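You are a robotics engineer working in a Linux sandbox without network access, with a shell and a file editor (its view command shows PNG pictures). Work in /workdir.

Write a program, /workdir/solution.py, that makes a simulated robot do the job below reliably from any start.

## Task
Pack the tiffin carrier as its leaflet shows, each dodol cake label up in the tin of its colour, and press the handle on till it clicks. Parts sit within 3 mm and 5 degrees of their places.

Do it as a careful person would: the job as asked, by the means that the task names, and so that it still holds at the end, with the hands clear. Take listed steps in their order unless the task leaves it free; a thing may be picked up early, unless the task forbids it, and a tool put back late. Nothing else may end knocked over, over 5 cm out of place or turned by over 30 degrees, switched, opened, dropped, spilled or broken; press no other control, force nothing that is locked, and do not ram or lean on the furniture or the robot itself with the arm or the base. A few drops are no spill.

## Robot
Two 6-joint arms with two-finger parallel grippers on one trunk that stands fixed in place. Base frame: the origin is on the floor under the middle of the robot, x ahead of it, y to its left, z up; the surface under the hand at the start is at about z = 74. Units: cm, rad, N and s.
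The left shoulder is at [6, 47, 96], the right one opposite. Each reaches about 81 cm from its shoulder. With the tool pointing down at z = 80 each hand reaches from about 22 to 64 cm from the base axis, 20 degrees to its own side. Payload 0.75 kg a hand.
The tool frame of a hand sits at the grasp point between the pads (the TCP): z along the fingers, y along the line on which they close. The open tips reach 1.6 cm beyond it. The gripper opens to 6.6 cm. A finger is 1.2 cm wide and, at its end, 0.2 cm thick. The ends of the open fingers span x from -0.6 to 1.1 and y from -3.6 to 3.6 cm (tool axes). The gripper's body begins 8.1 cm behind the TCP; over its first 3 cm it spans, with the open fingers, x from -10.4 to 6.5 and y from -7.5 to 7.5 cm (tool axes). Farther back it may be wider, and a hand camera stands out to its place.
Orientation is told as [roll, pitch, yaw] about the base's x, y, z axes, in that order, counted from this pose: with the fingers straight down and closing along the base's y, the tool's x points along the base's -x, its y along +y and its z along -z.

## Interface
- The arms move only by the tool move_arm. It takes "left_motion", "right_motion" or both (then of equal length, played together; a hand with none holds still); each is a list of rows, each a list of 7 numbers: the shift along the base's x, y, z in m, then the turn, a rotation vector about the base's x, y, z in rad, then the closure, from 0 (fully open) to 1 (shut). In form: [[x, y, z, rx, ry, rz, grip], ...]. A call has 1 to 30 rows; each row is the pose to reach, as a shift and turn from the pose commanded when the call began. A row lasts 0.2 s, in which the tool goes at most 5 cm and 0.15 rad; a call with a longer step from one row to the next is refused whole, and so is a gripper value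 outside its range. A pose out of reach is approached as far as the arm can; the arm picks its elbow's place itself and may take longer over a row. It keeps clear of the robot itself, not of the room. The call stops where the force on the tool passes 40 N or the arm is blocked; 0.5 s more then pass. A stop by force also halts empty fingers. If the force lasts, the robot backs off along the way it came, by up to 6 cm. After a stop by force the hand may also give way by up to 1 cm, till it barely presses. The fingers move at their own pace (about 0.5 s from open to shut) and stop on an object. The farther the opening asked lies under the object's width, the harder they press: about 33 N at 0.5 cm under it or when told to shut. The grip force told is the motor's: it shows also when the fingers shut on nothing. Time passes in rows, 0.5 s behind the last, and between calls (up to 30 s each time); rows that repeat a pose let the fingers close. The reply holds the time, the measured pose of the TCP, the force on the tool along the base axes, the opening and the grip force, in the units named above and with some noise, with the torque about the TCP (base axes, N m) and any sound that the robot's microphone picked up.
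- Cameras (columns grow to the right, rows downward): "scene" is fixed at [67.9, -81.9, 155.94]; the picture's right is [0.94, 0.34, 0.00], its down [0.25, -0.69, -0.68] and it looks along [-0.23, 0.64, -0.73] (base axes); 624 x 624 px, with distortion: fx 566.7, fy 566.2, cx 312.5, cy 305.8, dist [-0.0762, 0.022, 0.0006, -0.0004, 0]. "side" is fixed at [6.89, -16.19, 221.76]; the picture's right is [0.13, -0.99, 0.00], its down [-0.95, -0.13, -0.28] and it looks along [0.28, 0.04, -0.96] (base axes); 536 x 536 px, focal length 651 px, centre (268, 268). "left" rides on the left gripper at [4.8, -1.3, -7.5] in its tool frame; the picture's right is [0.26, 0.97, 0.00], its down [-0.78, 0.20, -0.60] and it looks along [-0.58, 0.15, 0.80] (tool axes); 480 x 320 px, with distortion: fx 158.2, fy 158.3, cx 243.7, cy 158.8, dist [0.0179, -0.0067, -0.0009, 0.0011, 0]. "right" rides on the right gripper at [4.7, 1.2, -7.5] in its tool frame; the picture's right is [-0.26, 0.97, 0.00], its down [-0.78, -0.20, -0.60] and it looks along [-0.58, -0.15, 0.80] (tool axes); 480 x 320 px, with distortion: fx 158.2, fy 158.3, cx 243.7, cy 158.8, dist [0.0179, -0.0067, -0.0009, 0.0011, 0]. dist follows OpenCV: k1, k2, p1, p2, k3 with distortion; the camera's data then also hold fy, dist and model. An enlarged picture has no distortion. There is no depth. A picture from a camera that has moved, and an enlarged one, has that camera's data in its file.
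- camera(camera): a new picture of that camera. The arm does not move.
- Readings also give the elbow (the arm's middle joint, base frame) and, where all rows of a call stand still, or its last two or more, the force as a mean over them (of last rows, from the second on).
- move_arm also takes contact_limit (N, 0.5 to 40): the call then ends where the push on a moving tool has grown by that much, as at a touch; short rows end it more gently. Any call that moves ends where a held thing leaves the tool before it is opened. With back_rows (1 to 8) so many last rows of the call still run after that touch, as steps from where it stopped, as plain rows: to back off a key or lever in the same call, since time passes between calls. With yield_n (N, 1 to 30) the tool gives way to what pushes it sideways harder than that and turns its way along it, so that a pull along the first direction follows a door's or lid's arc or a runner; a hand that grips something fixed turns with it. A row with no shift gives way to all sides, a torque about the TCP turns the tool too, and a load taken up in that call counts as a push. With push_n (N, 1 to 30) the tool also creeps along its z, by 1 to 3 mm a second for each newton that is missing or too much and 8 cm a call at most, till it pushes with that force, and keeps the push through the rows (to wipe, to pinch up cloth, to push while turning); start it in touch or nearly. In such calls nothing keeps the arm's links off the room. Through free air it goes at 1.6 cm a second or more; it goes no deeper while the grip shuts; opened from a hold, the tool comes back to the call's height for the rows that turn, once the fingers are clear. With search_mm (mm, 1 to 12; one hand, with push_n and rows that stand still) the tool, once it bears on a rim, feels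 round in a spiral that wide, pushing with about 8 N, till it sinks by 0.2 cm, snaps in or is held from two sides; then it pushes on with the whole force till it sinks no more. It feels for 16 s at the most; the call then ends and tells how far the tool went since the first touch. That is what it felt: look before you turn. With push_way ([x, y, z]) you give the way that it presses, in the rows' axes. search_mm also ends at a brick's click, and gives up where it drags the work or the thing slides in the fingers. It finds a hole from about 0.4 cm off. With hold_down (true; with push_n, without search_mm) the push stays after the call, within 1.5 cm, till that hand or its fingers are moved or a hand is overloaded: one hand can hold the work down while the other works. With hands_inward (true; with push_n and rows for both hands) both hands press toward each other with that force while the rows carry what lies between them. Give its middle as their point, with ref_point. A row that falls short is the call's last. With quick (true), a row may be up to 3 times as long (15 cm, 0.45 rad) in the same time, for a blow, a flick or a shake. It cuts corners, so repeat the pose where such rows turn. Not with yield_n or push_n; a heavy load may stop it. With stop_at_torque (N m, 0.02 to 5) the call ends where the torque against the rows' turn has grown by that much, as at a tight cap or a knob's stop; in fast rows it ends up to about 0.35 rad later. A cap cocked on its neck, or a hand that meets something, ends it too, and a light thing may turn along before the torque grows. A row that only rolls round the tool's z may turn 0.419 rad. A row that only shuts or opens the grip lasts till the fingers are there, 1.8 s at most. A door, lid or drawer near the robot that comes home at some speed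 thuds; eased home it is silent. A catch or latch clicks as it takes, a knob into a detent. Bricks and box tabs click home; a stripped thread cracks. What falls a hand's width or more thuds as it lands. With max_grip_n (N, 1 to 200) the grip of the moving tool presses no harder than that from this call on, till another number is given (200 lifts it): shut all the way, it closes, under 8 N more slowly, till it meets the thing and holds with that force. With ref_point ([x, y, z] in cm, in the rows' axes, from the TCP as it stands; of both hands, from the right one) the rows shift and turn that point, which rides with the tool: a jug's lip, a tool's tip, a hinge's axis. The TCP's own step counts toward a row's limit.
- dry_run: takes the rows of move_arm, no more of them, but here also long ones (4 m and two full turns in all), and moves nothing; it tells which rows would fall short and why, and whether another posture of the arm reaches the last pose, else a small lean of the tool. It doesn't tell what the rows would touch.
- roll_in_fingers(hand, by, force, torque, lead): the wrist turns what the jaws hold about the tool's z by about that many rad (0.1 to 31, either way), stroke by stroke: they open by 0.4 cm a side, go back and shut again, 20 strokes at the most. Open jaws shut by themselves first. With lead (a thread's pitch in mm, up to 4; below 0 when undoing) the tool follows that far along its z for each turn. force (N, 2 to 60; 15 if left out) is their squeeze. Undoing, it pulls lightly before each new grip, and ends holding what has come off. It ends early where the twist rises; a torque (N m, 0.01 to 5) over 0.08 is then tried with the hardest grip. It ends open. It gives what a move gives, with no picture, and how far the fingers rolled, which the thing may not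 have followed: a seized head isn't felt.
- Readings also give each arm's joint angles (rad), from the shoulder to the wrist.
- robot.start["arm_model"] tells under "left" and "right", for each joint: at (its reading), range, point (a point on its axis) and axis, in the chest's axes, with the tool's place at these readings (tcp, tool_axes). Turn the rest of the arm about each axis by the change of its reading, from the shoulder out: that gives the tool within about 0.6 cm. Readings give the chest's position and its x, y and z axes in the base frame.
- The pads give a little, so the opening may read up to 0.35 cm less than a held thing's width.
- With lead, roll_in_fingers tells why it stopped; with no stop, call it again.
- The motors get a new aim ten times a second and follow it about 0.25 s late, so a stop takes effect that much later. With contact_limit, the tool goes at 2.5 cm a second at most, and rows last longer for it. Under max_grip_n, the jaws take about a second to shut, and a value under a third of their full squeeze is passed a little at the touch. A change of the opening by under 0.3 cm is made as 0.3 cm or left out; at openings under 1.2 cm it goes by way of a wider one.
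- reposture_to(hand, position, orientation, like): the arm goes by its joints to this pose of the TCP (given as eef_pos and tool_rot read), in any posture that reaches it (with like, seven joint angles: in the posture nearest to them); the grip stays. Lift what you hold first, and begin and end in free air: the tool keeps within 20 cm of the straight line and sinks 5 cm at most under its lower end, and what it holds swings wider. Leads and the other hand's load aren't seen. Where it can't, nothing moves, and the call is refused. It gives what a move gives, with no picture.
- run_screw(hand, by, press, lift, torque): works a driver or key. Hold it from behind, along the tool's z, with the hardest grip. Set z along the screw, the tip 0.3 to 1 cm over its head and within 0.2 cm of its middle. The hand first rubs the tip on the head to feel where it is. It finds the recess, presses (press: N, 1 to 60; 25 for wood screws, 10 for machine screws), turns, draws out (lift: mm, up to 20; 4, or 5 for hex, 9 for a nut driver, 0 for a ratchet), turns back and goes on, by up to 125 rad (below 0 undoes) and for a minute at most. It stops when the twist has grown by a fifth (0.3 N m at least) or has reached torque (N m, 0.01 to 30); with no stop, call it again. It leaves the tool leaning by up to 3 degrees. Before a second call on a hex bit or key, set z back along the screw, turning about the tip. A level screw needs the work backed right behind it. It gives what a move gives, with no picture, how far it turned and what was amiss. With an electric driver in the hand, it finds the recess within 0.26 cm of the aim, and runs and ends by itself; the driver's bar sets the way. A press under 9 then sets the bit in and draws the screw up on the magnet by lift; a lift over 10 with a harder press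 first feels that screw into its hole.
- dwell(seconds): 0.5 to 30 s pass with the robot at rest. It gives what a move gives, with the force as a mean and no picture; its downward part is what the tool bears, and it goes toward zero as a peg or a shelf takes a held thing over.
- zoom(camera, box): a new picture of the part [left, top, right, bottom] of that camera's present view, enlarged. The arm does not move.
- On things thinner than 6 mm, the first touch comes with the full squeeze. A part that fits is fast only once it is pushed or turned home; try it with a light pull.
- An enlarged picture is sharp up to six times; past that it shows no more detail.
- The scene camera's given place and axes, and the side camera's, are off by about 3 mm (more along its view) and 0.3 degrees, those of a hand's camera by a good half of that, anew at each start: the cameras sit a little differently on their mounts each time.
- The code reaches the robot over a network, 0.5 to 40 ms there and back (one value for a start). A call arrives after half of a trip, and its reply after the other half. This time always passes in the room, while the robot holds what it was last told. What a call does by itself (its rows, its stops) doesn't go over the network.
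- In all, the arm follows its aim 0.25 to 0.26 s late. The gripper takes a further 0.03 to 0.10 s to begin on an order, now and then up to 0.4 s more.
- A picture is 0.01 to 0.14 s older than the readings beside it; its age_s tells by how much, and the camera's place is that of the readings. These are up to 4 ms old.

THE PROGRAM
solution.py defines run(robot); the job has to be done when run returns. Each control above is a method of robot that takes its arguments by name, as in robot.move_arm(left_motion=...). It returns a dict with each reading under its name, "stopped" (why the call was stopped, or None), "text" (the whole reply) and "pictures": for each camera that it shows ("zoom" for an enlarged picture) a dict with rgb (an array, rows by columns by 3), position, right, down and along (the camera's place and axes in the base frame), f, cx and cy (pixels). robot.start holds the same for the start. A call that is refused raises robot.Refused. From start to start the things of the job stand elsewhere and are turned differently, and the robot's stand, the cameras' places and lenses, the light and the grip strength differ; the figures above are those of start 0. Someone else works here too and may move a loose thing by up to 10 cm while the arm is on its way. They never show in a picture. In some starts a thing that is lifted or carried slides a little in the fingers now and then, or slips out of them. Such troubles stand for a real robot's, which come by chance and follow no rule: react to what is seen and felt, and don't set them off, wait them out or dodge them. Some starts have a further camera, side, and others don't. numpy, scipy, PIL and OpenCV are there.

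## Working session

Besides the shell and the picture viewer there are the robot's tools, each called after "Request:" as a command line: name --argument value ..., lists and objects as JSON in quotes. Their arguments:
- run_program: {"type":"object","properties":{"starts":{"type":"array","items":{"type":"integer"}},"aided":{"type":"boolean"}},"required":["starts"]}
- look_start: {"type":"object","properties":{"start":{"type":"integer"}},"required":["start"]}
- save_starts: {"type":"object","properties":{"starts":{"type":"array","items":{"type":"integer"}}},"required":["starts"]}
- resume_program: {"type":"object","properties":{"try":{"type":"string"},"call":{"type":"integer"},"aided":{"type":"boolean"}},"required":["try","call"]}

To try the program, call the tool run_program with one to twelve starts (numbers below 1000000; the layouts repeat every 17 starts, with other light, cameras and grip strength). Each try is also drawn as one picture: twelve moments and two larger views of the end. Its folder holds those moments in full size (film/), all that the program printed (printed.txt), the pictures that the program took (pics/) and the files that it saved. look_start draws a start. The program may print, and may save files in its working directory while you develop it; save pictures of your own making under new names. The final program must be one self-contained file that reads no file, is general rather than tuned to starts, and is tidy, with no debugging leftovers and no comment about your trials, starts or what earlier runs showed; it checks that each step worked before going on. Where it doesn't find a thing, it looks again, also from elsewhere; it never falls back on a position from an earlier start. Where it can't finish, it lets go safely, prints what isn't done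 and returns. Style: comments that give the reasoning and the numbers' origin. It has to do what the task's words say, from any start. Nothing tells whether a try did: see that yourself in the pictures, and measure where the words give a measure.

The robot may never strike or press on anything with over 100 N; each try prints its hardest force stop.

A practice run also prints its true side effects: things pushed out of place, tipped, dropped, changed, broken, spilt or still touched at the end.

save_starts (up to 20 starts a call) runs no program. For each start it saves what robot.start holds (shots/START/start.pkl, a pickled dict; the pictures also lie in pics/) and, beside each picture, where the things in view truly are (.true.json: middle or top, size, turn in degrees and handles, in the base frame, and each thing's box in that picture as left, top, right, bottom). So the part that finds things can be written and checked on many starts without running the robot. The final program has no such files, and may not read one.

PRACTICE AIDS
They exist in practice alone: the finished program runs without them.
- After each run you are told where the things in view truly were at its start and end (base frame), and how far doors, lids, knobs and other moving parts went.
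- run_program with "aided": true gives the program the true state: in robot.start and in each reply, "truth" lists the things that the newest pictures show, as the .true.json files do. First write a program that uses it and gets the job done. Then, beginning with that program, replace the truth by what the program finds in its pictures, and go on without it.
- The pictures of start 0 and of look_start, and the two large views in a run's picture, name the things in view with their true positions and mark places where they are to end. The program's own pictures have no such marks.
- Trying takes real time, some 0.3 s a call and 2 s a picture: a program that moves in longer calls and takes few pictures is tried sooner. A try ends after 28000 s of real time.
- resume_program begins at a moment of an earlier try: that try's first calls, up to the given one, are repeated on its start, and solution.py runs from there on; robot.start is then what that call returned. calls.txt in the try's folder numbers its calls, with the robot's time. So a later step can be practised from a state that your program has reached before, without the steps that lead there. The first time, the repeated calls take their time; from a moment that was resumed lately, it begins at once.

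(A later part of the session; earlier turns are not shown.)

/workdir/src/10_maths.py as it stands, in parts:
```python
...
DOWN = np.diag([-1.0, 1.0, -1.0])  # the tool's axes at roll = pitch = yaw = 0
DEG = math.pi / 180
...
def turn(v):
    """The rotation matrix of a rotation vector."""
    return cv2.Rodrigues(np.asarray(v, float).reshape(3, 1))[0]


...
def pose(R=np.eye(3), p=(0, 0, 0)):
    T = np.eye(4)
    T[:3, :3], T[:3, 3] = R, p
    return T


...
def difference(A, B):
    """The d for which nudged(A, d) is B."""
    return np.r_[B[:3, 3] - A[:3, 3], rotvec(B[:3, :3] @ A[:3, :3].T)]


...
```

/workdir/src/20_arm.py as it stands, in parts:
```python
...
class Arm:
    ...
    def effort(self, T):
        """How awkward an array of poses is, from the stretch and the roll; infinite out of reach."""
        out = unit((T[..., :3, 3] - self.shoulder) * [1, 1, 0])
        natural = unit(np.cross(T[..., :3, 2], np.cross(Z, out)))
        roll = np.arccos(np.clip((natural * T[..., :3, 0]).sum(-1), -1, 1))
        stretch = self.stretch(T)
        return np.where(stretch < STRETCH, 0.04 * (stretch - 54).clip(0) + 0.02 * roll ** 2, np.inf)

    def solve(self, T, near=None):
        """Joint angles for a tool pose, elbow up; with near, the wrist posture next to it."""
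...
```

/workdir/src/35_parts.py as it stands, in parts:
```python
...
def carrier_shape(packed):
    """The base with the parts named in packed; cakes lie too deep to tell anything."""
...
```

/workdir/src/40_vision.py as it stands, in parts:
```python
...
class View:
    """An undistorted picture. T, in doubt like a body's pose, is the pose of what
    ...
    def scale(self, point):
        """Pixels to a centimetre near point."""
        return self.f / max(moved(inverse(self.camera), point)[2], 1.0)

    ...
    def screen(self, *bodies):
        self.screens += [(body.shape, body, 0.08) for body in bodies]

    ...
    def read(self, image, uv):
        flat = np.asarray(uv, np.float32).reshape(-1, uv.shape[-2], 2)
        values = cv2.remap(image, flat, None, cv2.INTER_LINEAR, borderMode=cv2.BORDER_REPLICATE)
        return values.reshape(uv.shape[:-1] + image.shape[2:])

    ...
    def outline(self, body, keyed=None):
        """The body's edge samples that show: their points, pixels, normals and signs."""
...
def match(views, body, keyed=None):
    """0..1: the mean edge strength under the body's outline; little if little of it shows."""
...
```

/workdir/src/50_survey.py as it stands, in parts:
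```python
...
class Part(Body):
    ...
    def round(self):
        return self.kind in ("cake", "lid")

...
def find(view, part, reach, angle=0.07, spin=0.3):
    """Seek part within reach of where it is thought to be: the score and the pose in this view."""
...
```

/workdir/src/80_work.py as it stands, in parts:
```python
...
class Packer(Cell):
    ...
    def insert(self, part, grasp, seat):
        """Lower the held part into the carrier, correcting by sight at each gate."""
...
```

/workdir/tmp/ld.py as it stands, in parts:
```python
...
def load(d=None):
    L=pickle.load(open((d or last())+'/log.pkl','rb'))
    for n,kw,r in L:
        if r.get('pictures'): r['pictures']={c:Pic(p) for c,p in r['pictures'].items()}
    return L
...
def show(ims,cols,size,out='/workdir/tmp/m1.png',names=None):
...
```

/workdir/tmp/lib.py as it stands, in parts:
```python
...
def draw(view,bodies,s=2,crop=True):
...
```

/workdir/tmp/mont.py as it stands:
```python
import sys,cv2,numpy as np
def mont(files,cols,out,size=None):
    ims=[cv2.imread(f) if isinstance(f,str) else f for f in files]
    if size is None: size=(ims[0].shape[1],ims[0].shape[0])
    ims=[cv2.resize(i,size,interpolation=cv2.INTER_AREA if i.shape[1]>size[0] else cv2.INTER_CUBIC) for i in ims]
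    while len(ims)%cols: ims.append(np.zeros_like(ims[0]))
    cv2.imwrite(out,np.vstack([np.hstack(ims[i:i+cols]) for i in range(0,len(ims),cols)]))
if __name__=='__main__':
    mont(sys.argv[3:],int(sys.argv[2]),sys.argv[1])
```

View /workdir/start0/pics/000_scene.png

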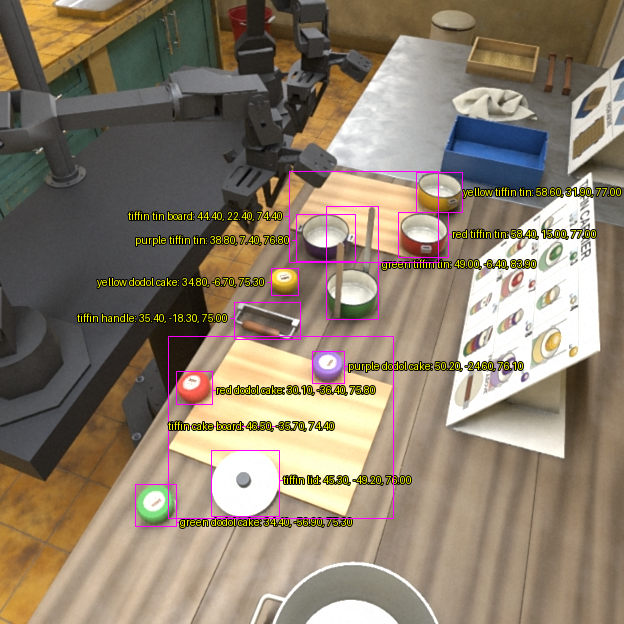

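```bash
cd /workdir; cat tmp/lib.py tmp/ld.py tmp/st.py tmp/s.py tmp/hs.py tmp/hw.py tmp/par.sh tmp/d.sh tmp/pp.sh; ls shots | tr '\n' ' '; ls runs/012_start0; du -sh runs
```

```text
import sys;sys.path.insert(0,'/workdir/tmp')
from ld import *
for f in sorted(glob.glob('/workdir/src/*.py')): exec(compile(open(f).read().replace('#D return','return'),f,'exec'))
def draw(view,bodies,s=2,crop=True):
    im=cv2.resize((255*(view.rgb/255)**.7).astype(np.uint8),None,fx=s,fy=s,interpolation=cv2.INTER_CUBIC);U=[]
    for b,col in zip(bodies,[(0,255,0),(255,0,255),(0,200,255),(255,120,0)]*3):
        _,uv,n,_=view.outline(b);U.append(uv)
        for p in uv: cv2.circle(im,tuple(np.round(((p+.5)*s-.5)*8).astype(int)),7,col,-1,cv2.LINE_AA,3)
    U=np.vstack(U)
    if crop and len(U)>5:
        a=((U.min(0)-15)*s).astype(int).clip(0);b=((U.max(0)+15)*s).astype(int);im=im[a[1]:b[1],a[0]:b[0]]
    return im
def kind_of(n): return 'base' if n.startswith('green tiffin') else n.split()[-1]
def truth_of(L): return [kw['T'] for n,kw,r in L if n=='tag' and kw['name']=='truth'][0]
def true_name(n): return dict(base='green tiffin tin',lid='tiffin lid',handle='tiffin handle').get(n) or n.replace(' tin',' tiffin tin').replace(' cake',' dodol cake')
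OFF=dict(base=-5.45,tin=2.25,cake=1.3,lid=-.8,handle=-2.45)
def versus(part,t):
    c=part.T[:3,3]-OFF[part.kind]*part.T[:3,2]
    return c-t['centre'],tilt_of(part.T)/DEG-t['tilt'],0 if part.round else wrap(yaw_of(part.T)/DEG-t['yaw'],180)
import pickle,glob,sys,cv2,numpy as np
sys.path.insert(0,'/workdir/tmp')
from mont import mont
np.set_printoptions(suppress=True,linewidth=200,precision=2)
def last(): return sorted(glob.glob('/workdir/runs/*'))[-1]
class Pic(dict):
    def __getitem__(s,k):
        v=dict.__getitem__(s,k)
        return cv2.imdecode(np.frombuffer(v,np.uint8),1) if isinstance(v,bytes) else v
def load(d=None):
    L=pickle.load(open((d or last())+'/log.pkl','rb'))
    for n,kw,r in L:
        if r.get('pictures'): r['pictures']={c:Pic(p) for c,p in r['pictures'].items()}
    return L
def tagged(L):
    out={}
    for i,(n,kw,r) in enumerate(L):
        if n=='tag' and i+1<len(L) and L[i+1][2].get('pictures'): out[kw['name']]=list(L[i+1][2]['pictures'].values())[0]
    return out
def show(ims,cols,size,out='/workdir/tmp/m1.png',names=None):
    res=[]
    for k,im in enumerate(ims):
        s=min(size[0]/im.shape[1],size[1]/im.shape[0]);a=cv2.resize(im[...,::-1],None,fx=s,fy=s,interpolation=cv2.INTER_CUBIC if s>1 else cv2.INTER_AREA)
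        b=np.zeros((size[1],size[0],3),np.uint8);b[:a.shape[0],:a.shape[1]]=a[:size[1],:size[0]]
        if names: cv2.putText(b,str(names[k]),(4,14),0,.5,(0,0,0),3);cv2.putText(b,str(names[k]),(4,14),0,.5,(0,255,255),1)
        res.append(b)
    mont(res,cols,out)
def state(run,call):
    """a Cell as at the last survey before call"""
    L=load('/workdir/runs/'+run);k=-1
    class RB: start=L[0][2]
    c=Packer(RB)
    for n,kw,r in L:
        if n!='tag': k+=1
        if k>call: break
        if n=='tag' and kw['name']=='survey': S=kw
    c.boards,c.packed=S['boards'],S['packed'];c.parts={n:Part(n,T) for n,T in S['parts'].items()};c.carrier.shape=carrier_shape(c.packed);c.mark_area();return c
# s.py RUNPREFIX : compact summary of the debug logs
import sys,glob,re
for d in sorted(glob.glob(f'/workdir/runs/{sys.argv[1]}*')):
    out=[];W=[];G=[]
    for l in open(d+'/dbg.txt'):
        l=re.sub(r' +',' ',l.strip());t=l.split(' ')
        if len(t)<2: continue
        if t[1]=='MOVE':
            m=re.match(r'(\d+) MOVE (.*) (\w)\w+ final=(\w)\w+ lean=(\d+)',l);nm=m[2];nm=''.join(w[0] for w in nm.split()) if ' ' in nm else nm
            out.append(f"{m[1]}:{nm.upper() if m[4]=='T' else nm+'/'+m[3]+m[5]}");W=[];G=[]
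        elif t[1]=='watch':
            m=re.search(r'rel\[(\S+) (\S+) (\S+)',l)
            if m: W.append((float(m[1])**2+float(m[2])**2)**.5)
        elif t[1]=='gate': G.append(t[2])
        elif t[1]=='released': out.append('<%s w%d %s>'%(''.join(G),10*max(W or [0])+.5,' '.join('%d'%round(float(x)*k) for x,k in zip(re.findall(r'-?[\d.]+',l)[1:4],(10,10,57)))))
        elif t[1] in('TROUBLE','press','##','NOTE') or 'Error' in l: out.append('\n  '+l[:150]+'\n  ')
        elif t[1]=='cpu': out.append(l)
    print(d.split('start')[-1],'|',re.sub(r'\n  \s*\n','\n',' '.join(out)))
# hs.py RUN [every] : replays the surveys of a try, from scratch and tracking
exec(open('/workdir/tmp/lib.py').read());import time
L=load('/workdir/runs/'+sys.argv[1]);Zs=[];k=-1;S=0;t0=time.time();E={}
class RB:
    start=L[0][2];q=[]
    def zoom(s,**kw): return dict(pictures=dict(zoom=s.q.pop(0)))
for n,kw,r in L:
    if n!='tag': k+=1
    if n=='zoom' and kw['camera']=='scene' : Zs.append((k,kw['box'],r['pictures']['zoom']))
    if n=='tag' and kw['name']=='survey':
        S+=1
        if S==1: boxes=[z[1] for z in Zs[:3]]
        if len(sys.argv)>2 and S%int(sys.argv[2])!=1: continue
        c=Cell(RB());c.packed=kw['packed'];RB.q=[[z[2] for z in Zs if z[1]==b][-1] for b in boxes]
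        c.search([(c.fixed_view('scene',m[None],TILE_REACH+1),m,TILE_REACH) for m in TILES]) if c.boards.extend(kw['boards']) is None else 0
        bad=[]
        for m,p in c.parts.items():
            e,t,y=versus(p,kw['truth'][true_name(m)]);E.setdefault(p.kind,[]).append([norm(e),abs(t),abs(y)])
            if norm(e)>1.6 or abs(t)>9 or abs(y)>10: bad.append('%s %s t%.0f y%.0f'%(m,e.round(1),t,y))
        if bad or c.missing: print(k,c.missing,bad)
print({m:np.median(v,0).round(1).tolist() for m,v in E.items()},S,'%ds'%(time.time()-t0))
# hw.py RUN [-v] : replays every watch of a try with the present code
exec(open('/workdir/tmp/lib.py').read());import time
L=load('/workdir/runs/'+sys.argv[1]);Zs=[]
class RB:
    start=L[0][2];q=[]
    def zoom(s,**kw): return dict(pictures=dict(zoom=s.q.pop(0)))
c=Packer(RB());k=-1;first=True;shut=False;rng=np.random.default_rng(0);R={};t0=time.time();last=None
_m=match;SC=[]
for n,kw,r in L:
    if n!='tag': k+=1
    if n=='zoom': Zs.append(r['pictures']['zoom'])
    elif n=='move_arm':
        for a in c.arms: a.note(r)
        if 'right_motion' in kw: shut=kw['right_motion'][-1][6]==1
    elif n=='tag' and kw['name']=='survey':
        c.boards,c.packed=kw['boards'],kw['packed'];c.parts={m:Part(m,T) for m,T in kw['parts'].items()};c.carrier.shape=carrier_shape(c.packed);first=True;free=False
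    elif n=='tag' and kw['name']=='watch':
        p=c.parts[kw['pname']];a=c.right
        if first:
            a.error=difference(a.read,kw['tool'])+rng.normal(size=6)*[.3,.3,.2,.015,.015,.01];c.left.error=np.zeros(6);a.hold=inverse(kw['tool'])@kw['part']
        if not shut and not free: p.T=upright(c.carrier.T[:3,3]+Z*SEATS[p.name],yaw_of(p.T));free=True
        a.load=None if free else p;RB.q=Zs[-2:]
        try: sc=c.watch(p,first)
        except Trouble as e: print(k,e);continue
        first=False;t,u=kw['truth'][true_name(p.name)],kw['truth'][true_name('base')]
        e=versus(p,t)[0]-versus(c.carrier,u)[0];R.setdefault(p.kind+'*'*free,[]).append([norm(e[:2]),abs(e[2]),abs(versus(p,t)[1]),abs(versus(p,t)[2]-versus(c.carrier,u)[2])*(not p.round)]);SC.append(sc)
        if norm(e[:2])>.22: print(k,p.name,e.round(2),np.round(sc,2),end='; ')
print()
for m,v in R.items(): v=np.array(v);print(m,len(v),'rms',np.sqrt((v**2).mean(0)).round(2),'max',v.max(0).round(2))
SC=np.array(SC);print('min carrier',SC[:,[0,2]].max(1).min().round(2),'part',SC[:,[1,3]].max(1).min().round(2),'mean',SC.mean(0),'%ds'%(time.time()-t0))
#!/bin/bash
# par.sh script run... : two at a time
cd /workdir; export OMP_NUM_THREADS=1 OPENBLAS_NUM_THREADS=1; s=$1; shift
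printf '%s\n' "$@" | xargs -P2 -I{} sh -c "python tmp/$s {} > tmp/o_{}.txt 2>&1"
for r in "$@"; do echo "== $r"; cat tmp/o_$r.txt | tr -s ' '; rm tmp/o_$r.txt; done
#!/bin/sh
# d.sh RUN [regex]  : filtered debug log
grep -E "${2:-MOVE|TROUBLE|##|watch|gate|down|released|press|Error|cpu}" /workdir/runs/$1/dbg.txt | cut -c1-${3:-170} | tr -s ' '
cd /workdir; export OMP_NUM_THREADS=1 OPENBLAS_NUM_THREADS=1; python tmp/p1.py "range(0,17,2)" $1 > tmp/o1.txt 2>&1 & python tmp/p1.py "range(1,17,2)" $1 > tmp/o2.txt 2>&1; wait; cat tmp/o1.txt tmp/o2.txt | sed 's/ YT YC / /; s/ RT RC / /; s/ PT PC LID / /; s/handle/h/g'
0 1 10 11 12 13 14 15 16 2 3 4 5 6 7 8 9 calls.txt
dbg.txt
film
film.png
log.pkl
pics
printed.txt
solution.py
1.1G	runs
```

```bash
cd /workdir; for r in 012_start0 012_start11; do tail -32 runs/$r/dbg.txt | cut -c1-210 | tr -s ' '; echo; done; python - <<'E'
import sys;sys.path.insert(0,'/workdir/tmp')
from ld import *
L=load('/workdir/runs/012_start0')
for n,kw,r in L:
    if kw.get('push_n'): print(kw['push_n'],len(kw['right_motion']));print(r['text'][:900]);print(r.keys())
E
```

```text
606 opening 1.68 force 32.9
608 hold handle 0.61 d=(-0.13 0.36 -0.06|-0.2 1.0 1.1) vs[0.1 -0.6 -0.0 t92/92 y-2]
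608 travel right n=36 least=2.0 ends=2.0 top=104 to [ 48.3 -31.7 101.1]
610 travel left n=24 least=5.8 ends=5.8 top=106 to [ 41.8 -15. 100.4]
613 watch [48 50 59 51] 2 dt=1.08 rel[-0.03 -0.17 -0.02 t2/0 y-1]
616 watch [49 48 55 52] 2 dt=0.08 rel[-0.13 -0.09 -0.04 t1/0 y0]
616 gate 0 h=3.2 n=1 0.05 -0.04 t0.4 c0.2
626 watch [48 45 57 54] 2 dt=0.08 rel[-0.05 -0.05 -0.04 t1/0 y-0]
626 gate 1 h=1.6 n=8 0.16 0.06 t0.3 c0.2
636 watch [48 46 53 53] 1 dt=0.07 rel[-0.03 -0.08 -0.06 t1/0 y0]
636 gate 1 h=1.6 n=8 0.08 -0.06 t0.6 c0.2
637 down [0.06 0.24 0.01]
642 watch [47 49 50 51] 1 dt=0.36 rel[0.09 -0.03 -0.09 t0/0 y0]
642 released [0.04 0.11 0. ] vs[-0.2 -0.2 -0.1 t0/0 y-1] vs[-0.2 -0.2 0.0 t0/0 y-1]
642 travel right n=35 least=5.4 ends=4.8 top=107 to [ 47.8 -30.6 107.3]
643 ## right hand out of reach, approached as far as the arm can: row 7 (row 7: joint 5 at its end (1 is at the shoulder); short by 0.2 cm and 0.07 rad)
647 sight handle 0.62 d=(0.08 -0.02 0.09|-0.1 1.8 -0.8)
647 err=(-0.29 -0.55 0.03|3.8 -1.4 -2.6) vs[0.0 -0.2 -0.0 t1/0 y-1]
649 sight handle 0.58 d=(-0.21 -0.22 -0.10|-1.6 1.2 1.2)
649 err=(-0.24 -0.53 0.12|5.0 -2.2 -3.4) vs[0.0 -0.2 -0.1 t1/0 y-1]
653 at grasp d=(-0.05 -0.12 -0.08|-0.3 -0.2 0.2)
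654 opening 1.57 force 32.9
657 watch [48 47 45 45] 0 dt=0.23 rel[-0.10 -0.11 0.00 t0/0 y-0]
657 press 10 3 f=[3.6, 0.4, 11.8] z=97.66 rel=[-0.02 -0.1 14.3 ]
658 ## heard: snap
660 watch [48 32 54 54] 2 dt=0.14 rel[0.05 -0.01 0.15 t0/0 y-1]
660 press 20 1 f=[2.4, 1.3, 22.6] z=97.26 rel=[-0.11 -0.11 14.35]
663 watch [49 45 30 53] 1 dt=0.01 rel[0.00 0.08 0.06 t0/0 y-3]
663 press 30 0 f=[3.1, 0.7, 33.3] z=95.47 rel=[-0.02 -0.04 14.26]
666 travel left n=24 least=5.8 ends=5.8 top=104 to [ 11. 20. 104.]
667 travel right n=27 least=4.2 ends=4.2 top=104 to [ 11. -20. 104.]
669 cpu 233

624 travel left n=30 least=5.8 ends=5.8 top=104 to [ 29.4 -4.5 100.1]
628 watch [48 44 81 62] 1 dt=0.44 rel[0.06 0.13 -0.10 t4/0 y-1]
631 watch [48 42 79 60] 1 dt=0.06 rel[0.05 0.05 -0.01 t1/0 y-1]
631 gate 0 h=3.2 n=1 0.10 0.29 t0.6 c0.0
635 watch [49 42 76 64] 2 dt=0.14 rel[0.13 0.09 -0.08 t1/0 y0]
635 gate 1 h=1.6 n=2 0.17 -0.18 t0.1 c0.0
640 watch [50 43 79 60] 2 dt=0.09 rel[0.02 0.08 -0.10 t1/0 y-1]
640 gate 1 h=1.6 n=3 0.18 0.10 t0.5 c0.1
646 watch [50 42 78 62] 2 dt=0.09 rel[0.14 0.01 -0.09 t1/0 y-0]
646 gate 1 h=1.6 n=4 0.23 0.01 t0.4 c0.2
650 watch [49 42 79 64] 0 dt=0.02 rel[0.16 0.04 -0.09 t1/0 y0]
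650 gate 1 h=1.6 n=2 0.06 -0.09 t0.3 c0.1
651 down [0.06 0.44 0.02]
656 watch [51 51 65 55] 2 dt=0.16 rel[0.03 0.12 -0.06 t0/0 y-1]
656 released [0.12 0.14 0. ] vs[0.2 -0.0 -0.0 t0/0 y-0] vs[0.2 -0.1 0.0 t0/0 y0]
656 travel right n=15 least=4.1 ends=5.6 top=107 to [ 42.6 -15.1 106.5]
660 sight handle 0.60 d=(-0.09 -0.06 -0.27|-2.7 2.0 0.5)
660 err=(0.04 -0.47 0.33|1.6 -0.2 2.1) vs[0.4 0.2 -0.2 t2/0 y-0]
662 sight handle 0.59 d=(-0.04 -0.13 0.17|0.9 -0.8 0.0)
662 err=(0.09 -0.37 0.24|1.2 0.3 2.1) vs[0.3 0.1 -0.1 t1/0 y-0]
665 at grasp d=(0.01 0.02 0.05|0.2 0.1 0.2)
666 opening 1.63 force 33.2
669 watch [52 49 48 48] 2 dt=0.14 rel[-0.08 0.04 0.02 t0/0 y0]
669 press 10 2 f=[2.3, 2.6, 11.4] z=97.16 rel=[ 0.12 0.07 14.32]
670 ## heard: snap
672 watch [51 49 49 46] 2 dt=0.02 rel[0.03 0.11 0.03 t0/0 y1]
672 press 20 1 f=[-2.1, -0.3, 19.6] z=96.29 rel=[ 0.08 0.06 14.23]
675 watch [51 34 58 53] 2 dt=0.26 rel[0.16 0.13 0.16 t0/0 y-0]
675 press 30 0 f=[0.1, 0.8, 31.8] z=94.59 rel=[ 0.04 0. 14.36]
678 travel left n=30 least=5.8 ends=5.8 top=104 to [ 11. 20. 104.]
680 travel right n=31 least=4.7 ends=2.9 top=104 to [ 11. -20. 104.]
683 cpu 236

10 11
time: 1113.5
left_eef_pos: [41.62, -15.43, 98.24]
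left_tool_rot: [-1.045, 0.833, 0.675]
left_wrist_force: [-1.1, 0.8, -0.1]
left_mean force: [-1.08, 1.47, -0.03]
left_moment: [-0.04, 0.05, 0.02]
left_opening: 6.6
left_finger_force: 0.0
left_joint angles: [0.967, 0.764, 0.0, 1.094, 1.349, 0.321, 1.021]
left_elbow: [20.22, 26.4, 113.51]
right_eef_pos: [48.4, -30.44, 97.66]
right_tool_rot: [0.07, -0.08, -2.643]
right_wrist_force: [3.6, 0.4, 11.8]
right_mean force: [3.02, 0.21, 11.58]
right_moment: [0.04, 0.08, 0.0]
right_opening: 1.45
right_finger_force: 32.9
right_joint angles: [0.407, 0.401, 0.0, 1.295, -0.077, 1.518, 3.053]
right_elbow: [21.82, -40.2, 121.3]
right joints allow a turn about the tool's z of: [0.0, -6.109]
chest position: [-0.02, 0.0, 96.0]
chest axes: [[1.0, 0.0, 0.0002], [0.0, 1.0, -0.0001], [-0.0002, 0.0001, 1.0]]
dict_keys(['stopped', 'text', 'time', 'left_eef_pos', 'left_tool_rot', 'left_wrist_force', 'left_mean force', 'left_moment', 'left_opening', 'left_finger_force', 'left_joint angles', 'left_elbow', 'right_eef_pos', 'right_tool_rot', 'right_wrist_force', 'right_mean force', 'right_moment', 'right_opening', 'right_finger_force', 'right_joint angles', 'right_elbow', "right joints allow a turn about the tool's z of", 'chest position', 'chest axes', 'truth', 'pictures'])
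20 11
time: 1119.7
left_eef_pos: [41.62, -15.44, 98.24]
left_tool_rot: [-1.045, 0.833, 0.675]
left_wrist_force: [0.2, 1.9, 0.3]
left_mean force: [-0.93, 1.14, -0.08]
left_moment: [-0.05, 0.07, 0.04]
left_opening: 6.6
left_finger_force: 0.0
left_joint angles: [0.967, 0.764, 0.0, 1.094, 1.347, 0.321, 1.021]
left_elbow: [20.22, 26.4, 113.51]
right_eef_pos: [48.48, -30.44, 97.26]
right_tool_rot: [0.071, -0.058, -2.641]
right_wrist_force: [2.4, 1.3, 22.6]
right_mean force: [3.09, 0.23, 20.12]
right_moment: [0.06, 0.13, -0.04]
right_opening: 1.38
right_finger_force: 32.4
right_joint angles: [0.405, 0.389, 0.0, 1.326, -0.077, 1.477, 3.053]
right_elbow: [21.5, -40.31, 121.5]
right joints allow a turn about the tool's z of: [0.0, -6.109]
chest position: [-0.03, 0.0, 96.0]
chest axes: [[1.0, 0.0, 0.0004], [0.0, 1.0, -0.0002], [-0.0004, 0.0002, 1.0]]
heard: snap
dict_keys(['stopped', 'text', 'time', 'left_eef_pos', 'left_tool_rot', 'left_wrist_force', 'left_mean force', 'left_moment', 'left_opening', 'left_finger_force', 'left_joint angles', 'left_elbow', 'right_eef_pos', 'right_tool_rot', 'right_wrist_force', 'right_mean force', 'right_moment', 'right_opening', 'right_finger_force', 'right_joint angles', 'right_elbow', "right joints allow a turn about the tool's z of", 'chest position', 'chest axes', 'heard', 'truth', 'pictures'])
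30 11
time: 1126.2
left_eef_pos: [41.61, -15.44, 98.23]
left_tool_rot: [-1.045, 0.833, 0.675]
left_wrist_force: [-0.2, 0.9, -0.4]
left_mean force: [-0.53, 0.8, 0.09]
left_moment: [-0.01, 0.01, 0.0]
left_opening: 6.6
left_finger_force: 0.0
left_joint angles: [0.967, 0.766, 0.0, 1.094, 1.347, 0.321, 1.021]
left_elbow: [20.22, 26.4, 113.51]
right_eef_pos: [48.53, -30.45, 95.47]
right_tool_rot: [0.07, -0.04, -2.634]
right_wrist_force: [3.1, 0.7, 33.3]
right_mean force: [3.47, 0.94, 27.32]
right_moment: [0.1, 0.84, -0.03]
right_opening: 1.02
right_finger_force: 33.2
right_joint angles: [0.403, 0.389, 0.0, 1.388, -0.075, 1.398, 3.049]
right_elbow: [21.5, -40.4, 121.51]
right joints allow a turn about the tool's z of: [0.0, -6.109]
chest position: [-0.05, 0.01, 96.0]
chest axes: [[1.0, 0.0, 0.0006], [0.0, 1.0, -0.0003], [-0.0006, 0.0003, 1.0]]
dict_keys(['stopped', 'text', 'time', 'left_eef_pos', 'left_tool_rot', 'left_wrist_force', 'left_mean force', 'left_moment', 'left_opening', 'left_finger_force', 'left_joint angles', 'left_elbow', 'right_eef_pos', 'right_tool_rot', 'right_wrist_force', 'right_mean force', 'right_moment', 'right_opening', 'right_finger_force', 'right_joint angles', 'right_elbow', "right joints allow a turn about the tool's z of", 'chest position', 'chest axes', 'truth', 'pictures'])
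```

```bash
cd /workdir; cat > tmp/x1.py <<'E'
exec(open('/workdir/tmp/lib.py').read())
L=load('/workdir/runs/012_start0')
class RB: start=L[0][2]
c=Packer(RB)
for a in c.arms:
    print(a.hand,a.limits.round(2).tolist())
    for r in range(0,360,45):
        T=pose(turn(Z*r*DEG)@DOWN,a.shoulder*[1,1,0]+[45,0,85]);print(r,a.solve(T)[5].round(2),a.effort(T).round(3),end=' | ')
    print()
q=np.array([[r['right_joint angles'][6],r['left_joint angles'][6]] for n,kw,r in L if n=='move_arm']);print(np.histogram(q[:,0],np.arange(-3.2,3.3,.8))[0])
E
python tmp/x1.py; cat tmp/p1.py; tail -12 runs/012_start16/dbg.txt | cut -c1-200; cat tmp/tr.py | head -20
```

```text
left [[-3.05, 3.05], [-1.82, 1.22], [0.03, 3.11], [-3.05, 3.05], [-1.83, 2.2], [-3.05, 3.05]]
0 -0.0 0.197 | 45 0.79 0.111 | 90 1.57 0.049 | 135 2.36 0.012 | 180 3.14 0.0 | 225 -2.36 0.012 | 270 -1.57 0.049 | 315 -0.79 0.111 | 
right [[-3.05, 3.05], [-1.82, 1.22], [0.03, 3.11], [-3.05, 3.05], [-1.83, 2.2], [-3.05, 3.05]]
0 0.0 0.197 | 45 -0.79 0.111 | 90 -1.57 0.049 | 135 -2.36 0.012 | 180 -3.14 0.0 | 225 2.36 0.012 | 270 1.57 0.049 | 315 0.79 0.111 | 
[117  18   1  58 121  13  11  67]
exec(open('/workdir/tmp/lib.py').read());import time
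from lay import truth
class RB: pass
def fake(s):
    rb=RB();rb.start=pickle.load(open(f'/workdir/shots/{s}/start.pkl','rb'));c=Cell(rb);T=truth(s)
    for n,t in T.items():
        if 'board' in n: c.boards.append(upright([*t['centre'][:2],74.8],(t['yaw']+90)*DEG))
    if len(c.boards)<2: c.boards.append(upright([44,-30,74.8],0))
    for n in ('base',*SEATS):
        t=T[true_name(n)];p=Part(n,np.eye(4));R=turn(Z*t['yaw']*DEG)
        if n=='handle': R=R@turn(X*92*DEG*(1 if len(sys.argv)<3 else -1))
        p.T=pose(R,np.array(t['centre'])+OFF[p.kind]*R[:,2]);c.parts[n]=p
    c.mark_area();return c
def lean(T): return math.acos(-T[2,2])/DEG
if __name__=='__main__':
  for s in eval(sys.argv[1]):
    c=fake(s);o=[];t0=time.time();site=Planner(c).choose_site();t1=time.time()-t0
    for it in range(30):
        if site is None: o.append('NO SITE');break
        m=Planner(c,site).next_move()
        if not m: o.append('!!');break
        part=c.parts[m.name];nm=''.join(w[0] for w in m.name.split()) if ' ' in m.name else m.name
        if m.final:
            o.append(nm.upper()+('%d'%lean(m.goal@m.grasp.held) if nm=='handle' else ''));c.packed+=(m.name,);del c.parts[m.name];c.carrier.shape=carrier_shape(c.packed)
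            if len(c.packed)==9: break
        else:
            o.append('%s:%s%d(%d,%d%s)'%(nm,m.arm.hand[0],lean(part.T@m.grasp.approach),*m.goal[:2,3],'~' if np.isnan(c.floor(moved(m.goal,part.footprint),.3)) else ''));part.T=m.goal
    print(s,'%ds'%t1,' '.join(o))
114 MOVE purple cake right final=False lean=11 level=False [ 53.7 -21.8  77.1] -> [ 42.5 -18.   76.6] vs[-0.7 0.1 -0.0 t11/11 y0]
114   travel right n=34 least=1.7 ends=2.2 top=104 to [ 53.8 -20.2  85.7]
119   sight purple cake 0.80 d=(-0.03 -0.03 -0.08|-1.1 1.9 0.0)
119      err=(-0.41 0.21 -0.01|-1.7 -0.5 0.0) vs[-0.7 0.1 -0.0 t11/11 y0]
121   sight purple cake 0.79 d=(0.10 0.03 0.01|0.1 -0.4 0.0)
121      err=(-0.45 0.19 -0.02|-1.5 -0.2 -0.0) vs[-0.7 0.1 -0.0 t11/11 y0]
124   at grasp d=(-0.04 -0.09 -0.08|0.2 0.0 -0.2)
125   opening 5.53 force 3.9
127   hold purple cake 0.74 d=(0.17 0.20 0.16|-0.1 0.2 -0.0) vs[-0.7 0.0 -0.1 t11/11 y0]
127   travel right n=14 least=0.3 ends=2.0 top=85 to [ 42.4 -18.2  79.7]
127 TROUBLE the right arm has no clear way
127 cpu 39
# tr.py RUN name from to : true place of a part relative to the base, call by call
exec(open('/workdir/tmp/lib.py').read())
L=[e for e in load('/workdir/runs/'+sys.argv[1]) if e[0]!='tag'];T={};nm=sys.argv[2];last=None
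for i,(n,kw,r) in enumerate(L):
    T.update({t['name']:t for t in r.get('truth',[])})
    if int(sys.argv[3])<=i<=int(sys.argv[4]) and n!='zoom':
        t,b=T[true_name(nm)],T[true_name('base')];h='left' if 'left_motion' in kw else 'right'
        d=np.array(t['centre'])-b['centre']+[0,0,5.45+OFF[nm.split()[-1]]-SEATS.get(nm,0)]
        print(i,h[0],len(kw.get(h+'_motion',[])),d.round(1),'t%d/%d'%(t['tilt'],b['tilt']),'o',r[h+'_opening'],r[h+'_finger_force'],np.round(r[h+'_eef_pos'],1),np.round(r[h+'_wrist_force']).astype(int))
```

```bash
cd /workdir; python tmp/s.py 012; grep -h "released\|down" runs/012_start0/dbg.txt runs/012_start11/dbg.txt | tr -s ' ' | paste - - | cut -c1-150; grep -h " hold \| sight " runs/01[02]*/dbg.txt | awk '{k=$2" "($4=="tin"||$4=="cake"?$4:$3); s=($4=="tin"||$4=="cake")?$5:$4; n[k]++; if(!(k in m)||s<m[k])m[k]=s; t[k]+=s} END{for(k in n)print k,n[k],m[k],t[k]/n[k]}' | sort
```

```text
0 | 6:pc/r0 32:base/r0 57:GC <0012334 w2 1 -1 2> 117:yt/l27 142:YT <0012234567 w2 0 0 1> 208:YC <01234 w3 2 1 1> 257:rt/l27 
  269 ## stopped in row 6 (left hand): the held thing left the tool; the commanded pose is now the measured one
  269 TROUBLE the left arm stopped in row 6 (left hand): the held thing left the tool; the commanded pose is now the measured one
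   277:rt/l14 
  291 ## left hand out of reach, approached as far as the arm can: row 20 (row 20: joint 6 at its end (1 is at the shoulder); short by 0.6 cm and 0.14 r
   305:RT <012345 w2 1 0 1> 355:rc/r2 380:RC 
  386 TROUBLE the right hand's camera does not show the red cake where it was
   392:RC <01233 w5 6 -3 2> 443:PT <001234 w1 2 1 1> 493:PC <00112 w2 1 1 2> 542:LID <00122 w7 1 0 0> 595:HANDLE <011 w2 0 1 0> 
  643 ## right hand out of reach, approached as far as the arm can: row 7 (row 7: joint 5 at its end (1 is at the shoulder); short by 0.2 cm and 0.07 ra
  657 press 10 3 f=[3.6, 0.4, 11.8] z=97.66 rel=[-0.02 -0.1 14.3 ]
  658 ## heard: snap
  660 press 20 1 f=[2.4, 1.3, 22.6] z=97.26 rel=[-0.11 -0.11 14.35]
  663 press 30 0 f=[3.1, 0.7, 33.3] z=95.47 rel=[-0.02 -0.04 14.26]
   669 cpu 233
11 | 6:pc/r0 30:base/r10 56:GC <001234 w4 1 1 2> 112:yt/l0 137:YT <011234567 w1 1 0 1> 201:YC <01234 w2 2 0 1> 254:rt/l0 
  266 ## left hand out of reach, approached as far as the arm can: row 7 (row 7: the arm would meet the robot's body; short by 0.6 cm and 0.017 rad)
   279:RT <00122345 w1 1 0 1> 335:RC <01233 w1 2 0 2> 386:pt/l0 413:PT <001234 w1 1 0 0> 469:PC <012 w1 4 1 1> 512:lid/r7 541:LID 
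  555 ## stopped in row 5 (right hand): the held thing left the tool; the commanded pose is now the measured one
  555 TROUBLE the right arm stopped in row 5 (right hand): the held thing left the tool; the commanded pose is now the measured one
   563:LID <0012 w3 1 0 0> 609:HANDLE <01111 w2 1 1 0> 
  669 press 10 2 f=[2.3, 2.6, 11.4] z=97.16 rel=[ 0.12 0.07 14.32]
  670 ## heard: snap
  672 press 20 1 f=[-2.1, -0.3, 19.6] z=96.29 rel=[ 0.08 0.06 14.23]
  675 press 30 0 f=[0.1, 0.8, 31.8] z=94.59 rel=[ 0.04 0. 14.36]
   683 cpu 236
16 | 6:lid/r0 32:pc/r11 
  45 TROUBLE the right arm has no clear way
  46 ## right hand out of reach, approached as far as the arm can: row 13 (row 13: the arm is stretched; short by 1.4 cm and 0.0 rad)
  53 ## right hand out of reach, approached as far as the arm can: row 11 (row 11: the arm is stretched; short by 1.4 cm and 0.0 rad)
   59:pc/r11 
  73 TROUBLE the right arm has no clear way
  74 ## right hand out of reach, approached as far as the arm can: row 13 (row 13: the arm is stretched; short by 1.5 cm and 0.0 rad)
  81 ## right hand out of reach, approached as far as the arm can: row 11 (row 11: the arm is stretched; short by 1.4 cm and 0.0 rad)
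   87:pc/r10 
  100 TROUBLE the right arm has no clear way
  101 ## right hand out of reach, approached as far as the arm can: row 13 (row 13: the arm is stretched; short by 1.4 cm and 0.0 rad)
  108 ## right hand out of reach, approached as far as the arm can: row 10 (row 10: the arm is stretched; short by 0.7 cm and 0.0 rad)
   114:pc/r11 
  127 TROUBLE the right arm has no clear way
   127 cpu 39
104 down [0.11 0.17 0.01]	109 released [ 0.1 -0.09 0.03] vs[0.0 -0.3 -0.1 t2/0 y0] vs[0.1 -0.4 0.1 t0/0 y1]
196 down [ 0.07 -0.08 0. ]	201 released [ 0.05 -0.03 0.01] vs[0.1 -0.5 -0.1 t0/0 y0] vs[0.1 -0.5 -0.1 t0/0 y1]
244 down [0.14 0.13 0.02]	249 released [0.23 0.08 0.02] vs[-0.1 -0.4 0.1 t1/0 y0] vs[-0.1 -0.3 0.1 t0/0 y3]
342 down [0.16 0.04 0. ]	347 released [ 0.14 -0. 0.01] vs[0.1 -0.5 0.1 t1/0 y1] vs[0.1 -0.4 0.1 t0/0 y-0]
429 down [0.14 0.24 0.05]	434 released [ 0.58 -0.29 0.04] vs[-0.0 -0.6 -0.3 t2/0 y0] vs[-0.2 -0.2 0.1 t0/0 y-1]
480 down [ 0.05 -0.02 0. ]	485 released [0.18 0.1 0.01] vs[-0.1 -0.3 0.2 t1/0 y1] vs[-0.1 -0.4 0.1 t0/0 y-1]
528 down [0.09 0.23 0.02]	533 released [0.12 0.06 0.03] vs[-0.1 -0.3 0.1 t2/0 y0] vs[-0.1 -0.2 0.1 t0/0 y-0]
581 down [0.06 0.03 0. ]	586 released [0.07 0.04 0. ] vs[-0.0 -0.4 0.2 t0/0 y0] vs[-0.0 -0.4 0.1 t0/0 y-1]
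637 down [0.06 0.24 0.01]	642 released [0.04 0.11 0. ] vs[-0.2 -0.2 -0.1 t0/0 y-1] vs[-0.2 -0.2 0.0 t0/0 y-1]
 98 down [0.11 0.21 0.01]	103 released [0.12 0.1 0.04] vs[0.0 0.0 0.1 t2/0 y0] vs[0.0 0.0 0.1 t0/0 y1]
188 down [ 0.08 -0.04 0. ]	193 released [ 0.06 -0.01 0.01] vs[0.2 -0.0 0.1 t0/0 y1] vs[0.2 -0.0 0.1 t0/0 y1]
240 down [0.08 0.13 0.01]	245 released [0.16 0.04 0.01] vs[0.2 -0.0 0.0 t1/0 y0] vs[0.3 -0.1 0.1 t0/0 y0]
322 down [ 0.06 -0.07 0.01]	327 released [ 0.09 -0.03 0.01] vs[0.2 -0.0 0.1 t0/0 y0] vs[0.2 -0.1 0.1 t0/0 y0]
372 down [0.04 0.29 0.06]	377 released [0.17 0. 0.04] vs[0.1 -0.1 0.0 t2/0 y0] vs[0.2 -0.1 0.1 t0/0 y0]
456 down [0.1 0.06 0. ]	461 released [0.14 0. 0. ] vs[0.3 -0.1 0.1 t0/0 y-0] vs[0.2 -0.1 0.1 t0/0 y0]
498 down [0.24 0.18 0.02]	503 released [0.35 0.07 0.02] vs[0.1 -0.2 0.1 t1/0 y0] vs[0.2 -0.1 0.1 t0/0 y0]
594 down [0.14 0.01 0. ]	599 released [0.13 0.04 0. ] vs[0.2 -0.2 0.1 t0/0 y0] vs[0.2 -0.2 0.1 t0/0 y0]
651 down [0.06 0.44 0.02]	656 released [0.12 0.14 0. ] vs[0.2 -0.0 -0.0 t0/0 y-0] vs[0.2 -0.1 0.0 t0/0 y0]
Trouble(f"the hands' 1 cameras 0
hold base 6 0.60 0.686667
hold cake 26 0.68 0.735
hold handle 2 0.59 0.6
hold lid 9 0.75 0.775556
hold tin 19 0.49 0.669474
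sight base 6 0.53 0.575
sight cake 38 0.08 0.758158
sight handle 8 0.58 0.5975
sight lid 12 0.78 0.839167
sight tin 28 0.57 0.698571
the hands' 1 cameras 0
```

```bash
cd /workdir; python tmp/tr.py 012_start0 "red cake" 418 434; python tmp/tr.py 012_start11 "purple cake" 488 503; grep -E "^4(1[89]|2.|3[0-4]) " runs/012_start0/dbg.txt | tr -s ' ' | cut -c1-120; cat tmp/w.py; python tmp/w.py 012_start0 434 428
```

```text
419 r 7 [-0.1 -0.2  5.1] t1/0 o 5.53 3.2 [ 48.  -30.8  91.2] [1 1 2]
420 r 3 [ 0.  -0.1  5. ] t1/0 o 5.53 3.9 [ 48.1 -30.7  91. ] [-8 -3 -2]
423 r 6 [ 0.  -0.2  1. ] t1/0 o 5.53 3.6 [ 48.1 -30.7  87. ] [1 0 3]
426 r 3 [-0.1  0.   0.8] t1/0 o 5.53 3.1 [ 48.  -30.6  86.8] [ 9  4 -4]
429 r 4 [-0.2 -0.1  0.1] t2/0 o 5.53 3.3 [ 47.9 -30.6  86.2] [0 1 3]
430 r 3 [-0.2 -0.1  0. ] t0/0 o 6.1 0.1 [ 47.9 -30.6  86.1] [5 2 3]
431 r 5 [-0.2 -0.1  0. ] t0/0 o 6.12 0.1 [ 47.8 -30.6  88. ] [ 2  0 -5]
432 r 9 [-0.2 -0.1  0. ] t0/0 o 6.12 0.0 [ 48.1 -30.6  98.2] [ 3  2 -4]
490 r 7 [0.  0.  5.3] t2/0 o 5.43 5.2 [ 42.2 -15.   94.8] [2 1 2]
493 r 7 [-0.2  0.   1.1] t1/0 o 5.43 5.4 [ 42.1 -15.   90.6] [0 1 1]
494 r 3 [ 0.  -0.1  0.8] t1/0 o 5.43 5.4 [ 42.3 -15.   90.3] [-7 -6 -2]
495 r 3 [-0.1  0.1  0.8] t1/0 o 5.43 5.5 [ 42.2 -14.9  90.2] [ 8  8 -2]
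498 r 4 [-0.3  0.   0.1] t0/0 o 5.43 5.7 [ 42.  -15.   89.6] [1 0 1]
499 r 3 [-0.3  0.   0. ] t0/0 o 5.92 0.0 [ 42.  -15.   89.6] [2 2 2]
500 r 5 [-0.3  0.   0. ] t0/0 o 5.92 0.1 [ 42.2 -15.   91.6] [ 1  0 -5]
501 r 6 [-0.3  0.   0. ] t0/0 o 5.92 0.1 [ 42.3 -14.9  97.4] [ 2  1 -4]
418 watch [52 52 43 68] 0 dt=0.03 rel[-0.05 0.08 0.09 t1/0 y0]
418 gate 1 h=9.3 n=2 0.07 0.14 t1.6 c0.1
422 watch [51 52 43 61] 0 dt=0.06 rel[0.01 -0.02 0.12 t1/0 y0]
422 gate 2 h=5.1 n=2 0.10 -0.03 t1.9 c0.1
425 watch [51 42 48 54] 0 dt=0.02 rel[0.05 0.06 0.07 t1/0 y0]
425 gate 3 h=1.0 n=1 0.15 0.12 t1.1 c0.1
428 watch [51 38 38 54] 0 dt=0.04 rel[0.06 0.07 0.01 t1/0 y0]
428 gate 3 h=1.0 n=1 0.12 -0.14 t2.3 c0.0
429 down [0.14 0.24 0.05]
434 watch [52 56 23 64] 1 dt=0.47 rel[0.17 -0.42 -0.34 t0/0 y0]
434 released [ 0.58 -0.29 0.04] vs[-0.0 -0.6 -0.3 t2/0 y0] vs[-0.2 -0.2 0.1 t0/0 y-1]
# w.py RUN call... : draws the watch fits
exec(open('/workdir/tmp/lib.py').read())
L=load('/workdir/runs/'+sys.argv[1]);ims=[];k=-1;Zs=[];packed=();names=[]
for n,kw,r in L:
    if n!='tag': k+=1
    if n=='zoom': Zs.append(r['pictures']['zoom'])
    if n=='tag' and 'packed' in kw: packed=kw['packed']
    if n=='tag' and kw['name']=='watch' and str(k) in sys.argv[2:]:
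        c=Part('base',kw['carrier']);c.shape=carrier_shape(packed);p=Part(kw['pname'],kw['part'])
        for pic,C in((Zs[-2],kw['far']),(Zs[-1],kw['near'])):
            v=View(pic);v.T=C;v.screen(c,p);ims.append(draw(v,[c,p],2));names.append(k)
show(ims,min(4,len(ims)),(330,400) if len(ims)>2 else (500,500),names=names)
```

View /workdir/tmp/m1.png

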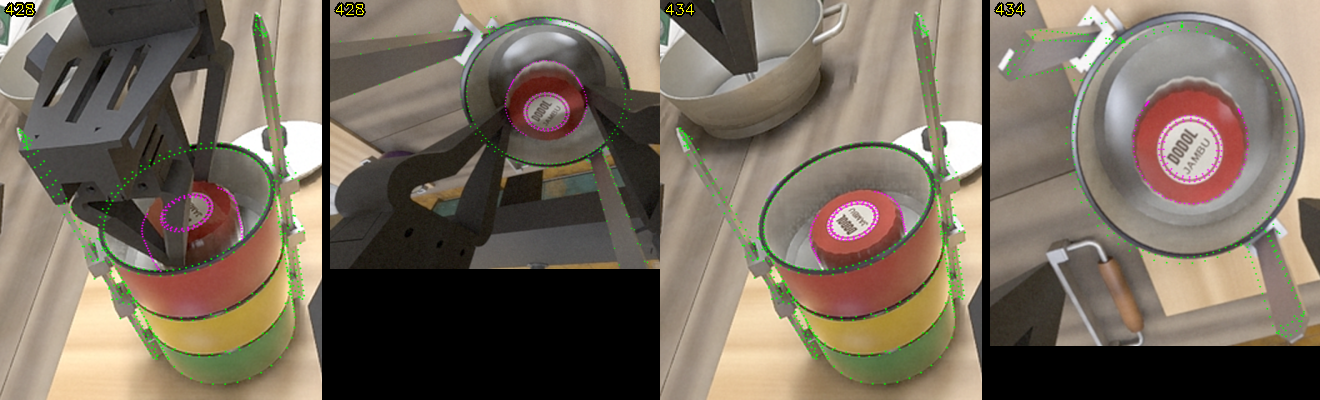

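```bash
cd /workdir; cat > tmp/x1.py <<'E'
exec(open('/workdir/tmp/lib.py').read())
L=load('/workdir/runs/012_start0');k=-1;Zs=[]
for n,kw,r in L:
    if n!='tag': k+=1
    if n=='zoom': Zs.append(r['pictures']['zoom'])
    if n=='tag' and 'packed' in kw: packed=kw['packed']
    if n=='tag' and kw['name']=='watch' and k==434: break
c=Part('base',kw['carrier']);c.shape=carrier_shape(packed);p=Part(kw['pname'],kw['part'])
v=View(Zs[-1]);v.T=kw['near'];v.screen(c,p);print(v.scale(c.T[:3,3]),v.scale(p.T[:3,3]),match([v],c),len(v.outline(c)[0]))
for reach in (1,2):
  for ang in (.025,.05):
    s,T=find(v,c,reach,ang);print(reach,ang,round(s,2),difference(c.T,T))
c.T=T
show([draw(v,[c,p],2)],1,(500,500))
E
python tmp/x1.py
```

```text
14.640967046261775 18.505154998006166 0.22556448859635456 314
1 0.025 0.43 [ 0.44 -0.68  0.31 -0.04 -0.03 -0.  ]
1 0.05 0.5 [ 0.27 -0.71 -0.06 -0.04 -0.04  0.  ]
2 0.025 0.43 [ 0.44 -0.68  0.31 -0.04 -0.03 -0.  ]
2 0.05 0.5 [ 0.27 -0.71 -0.06 -0.04 -0.04  0.  ]
```

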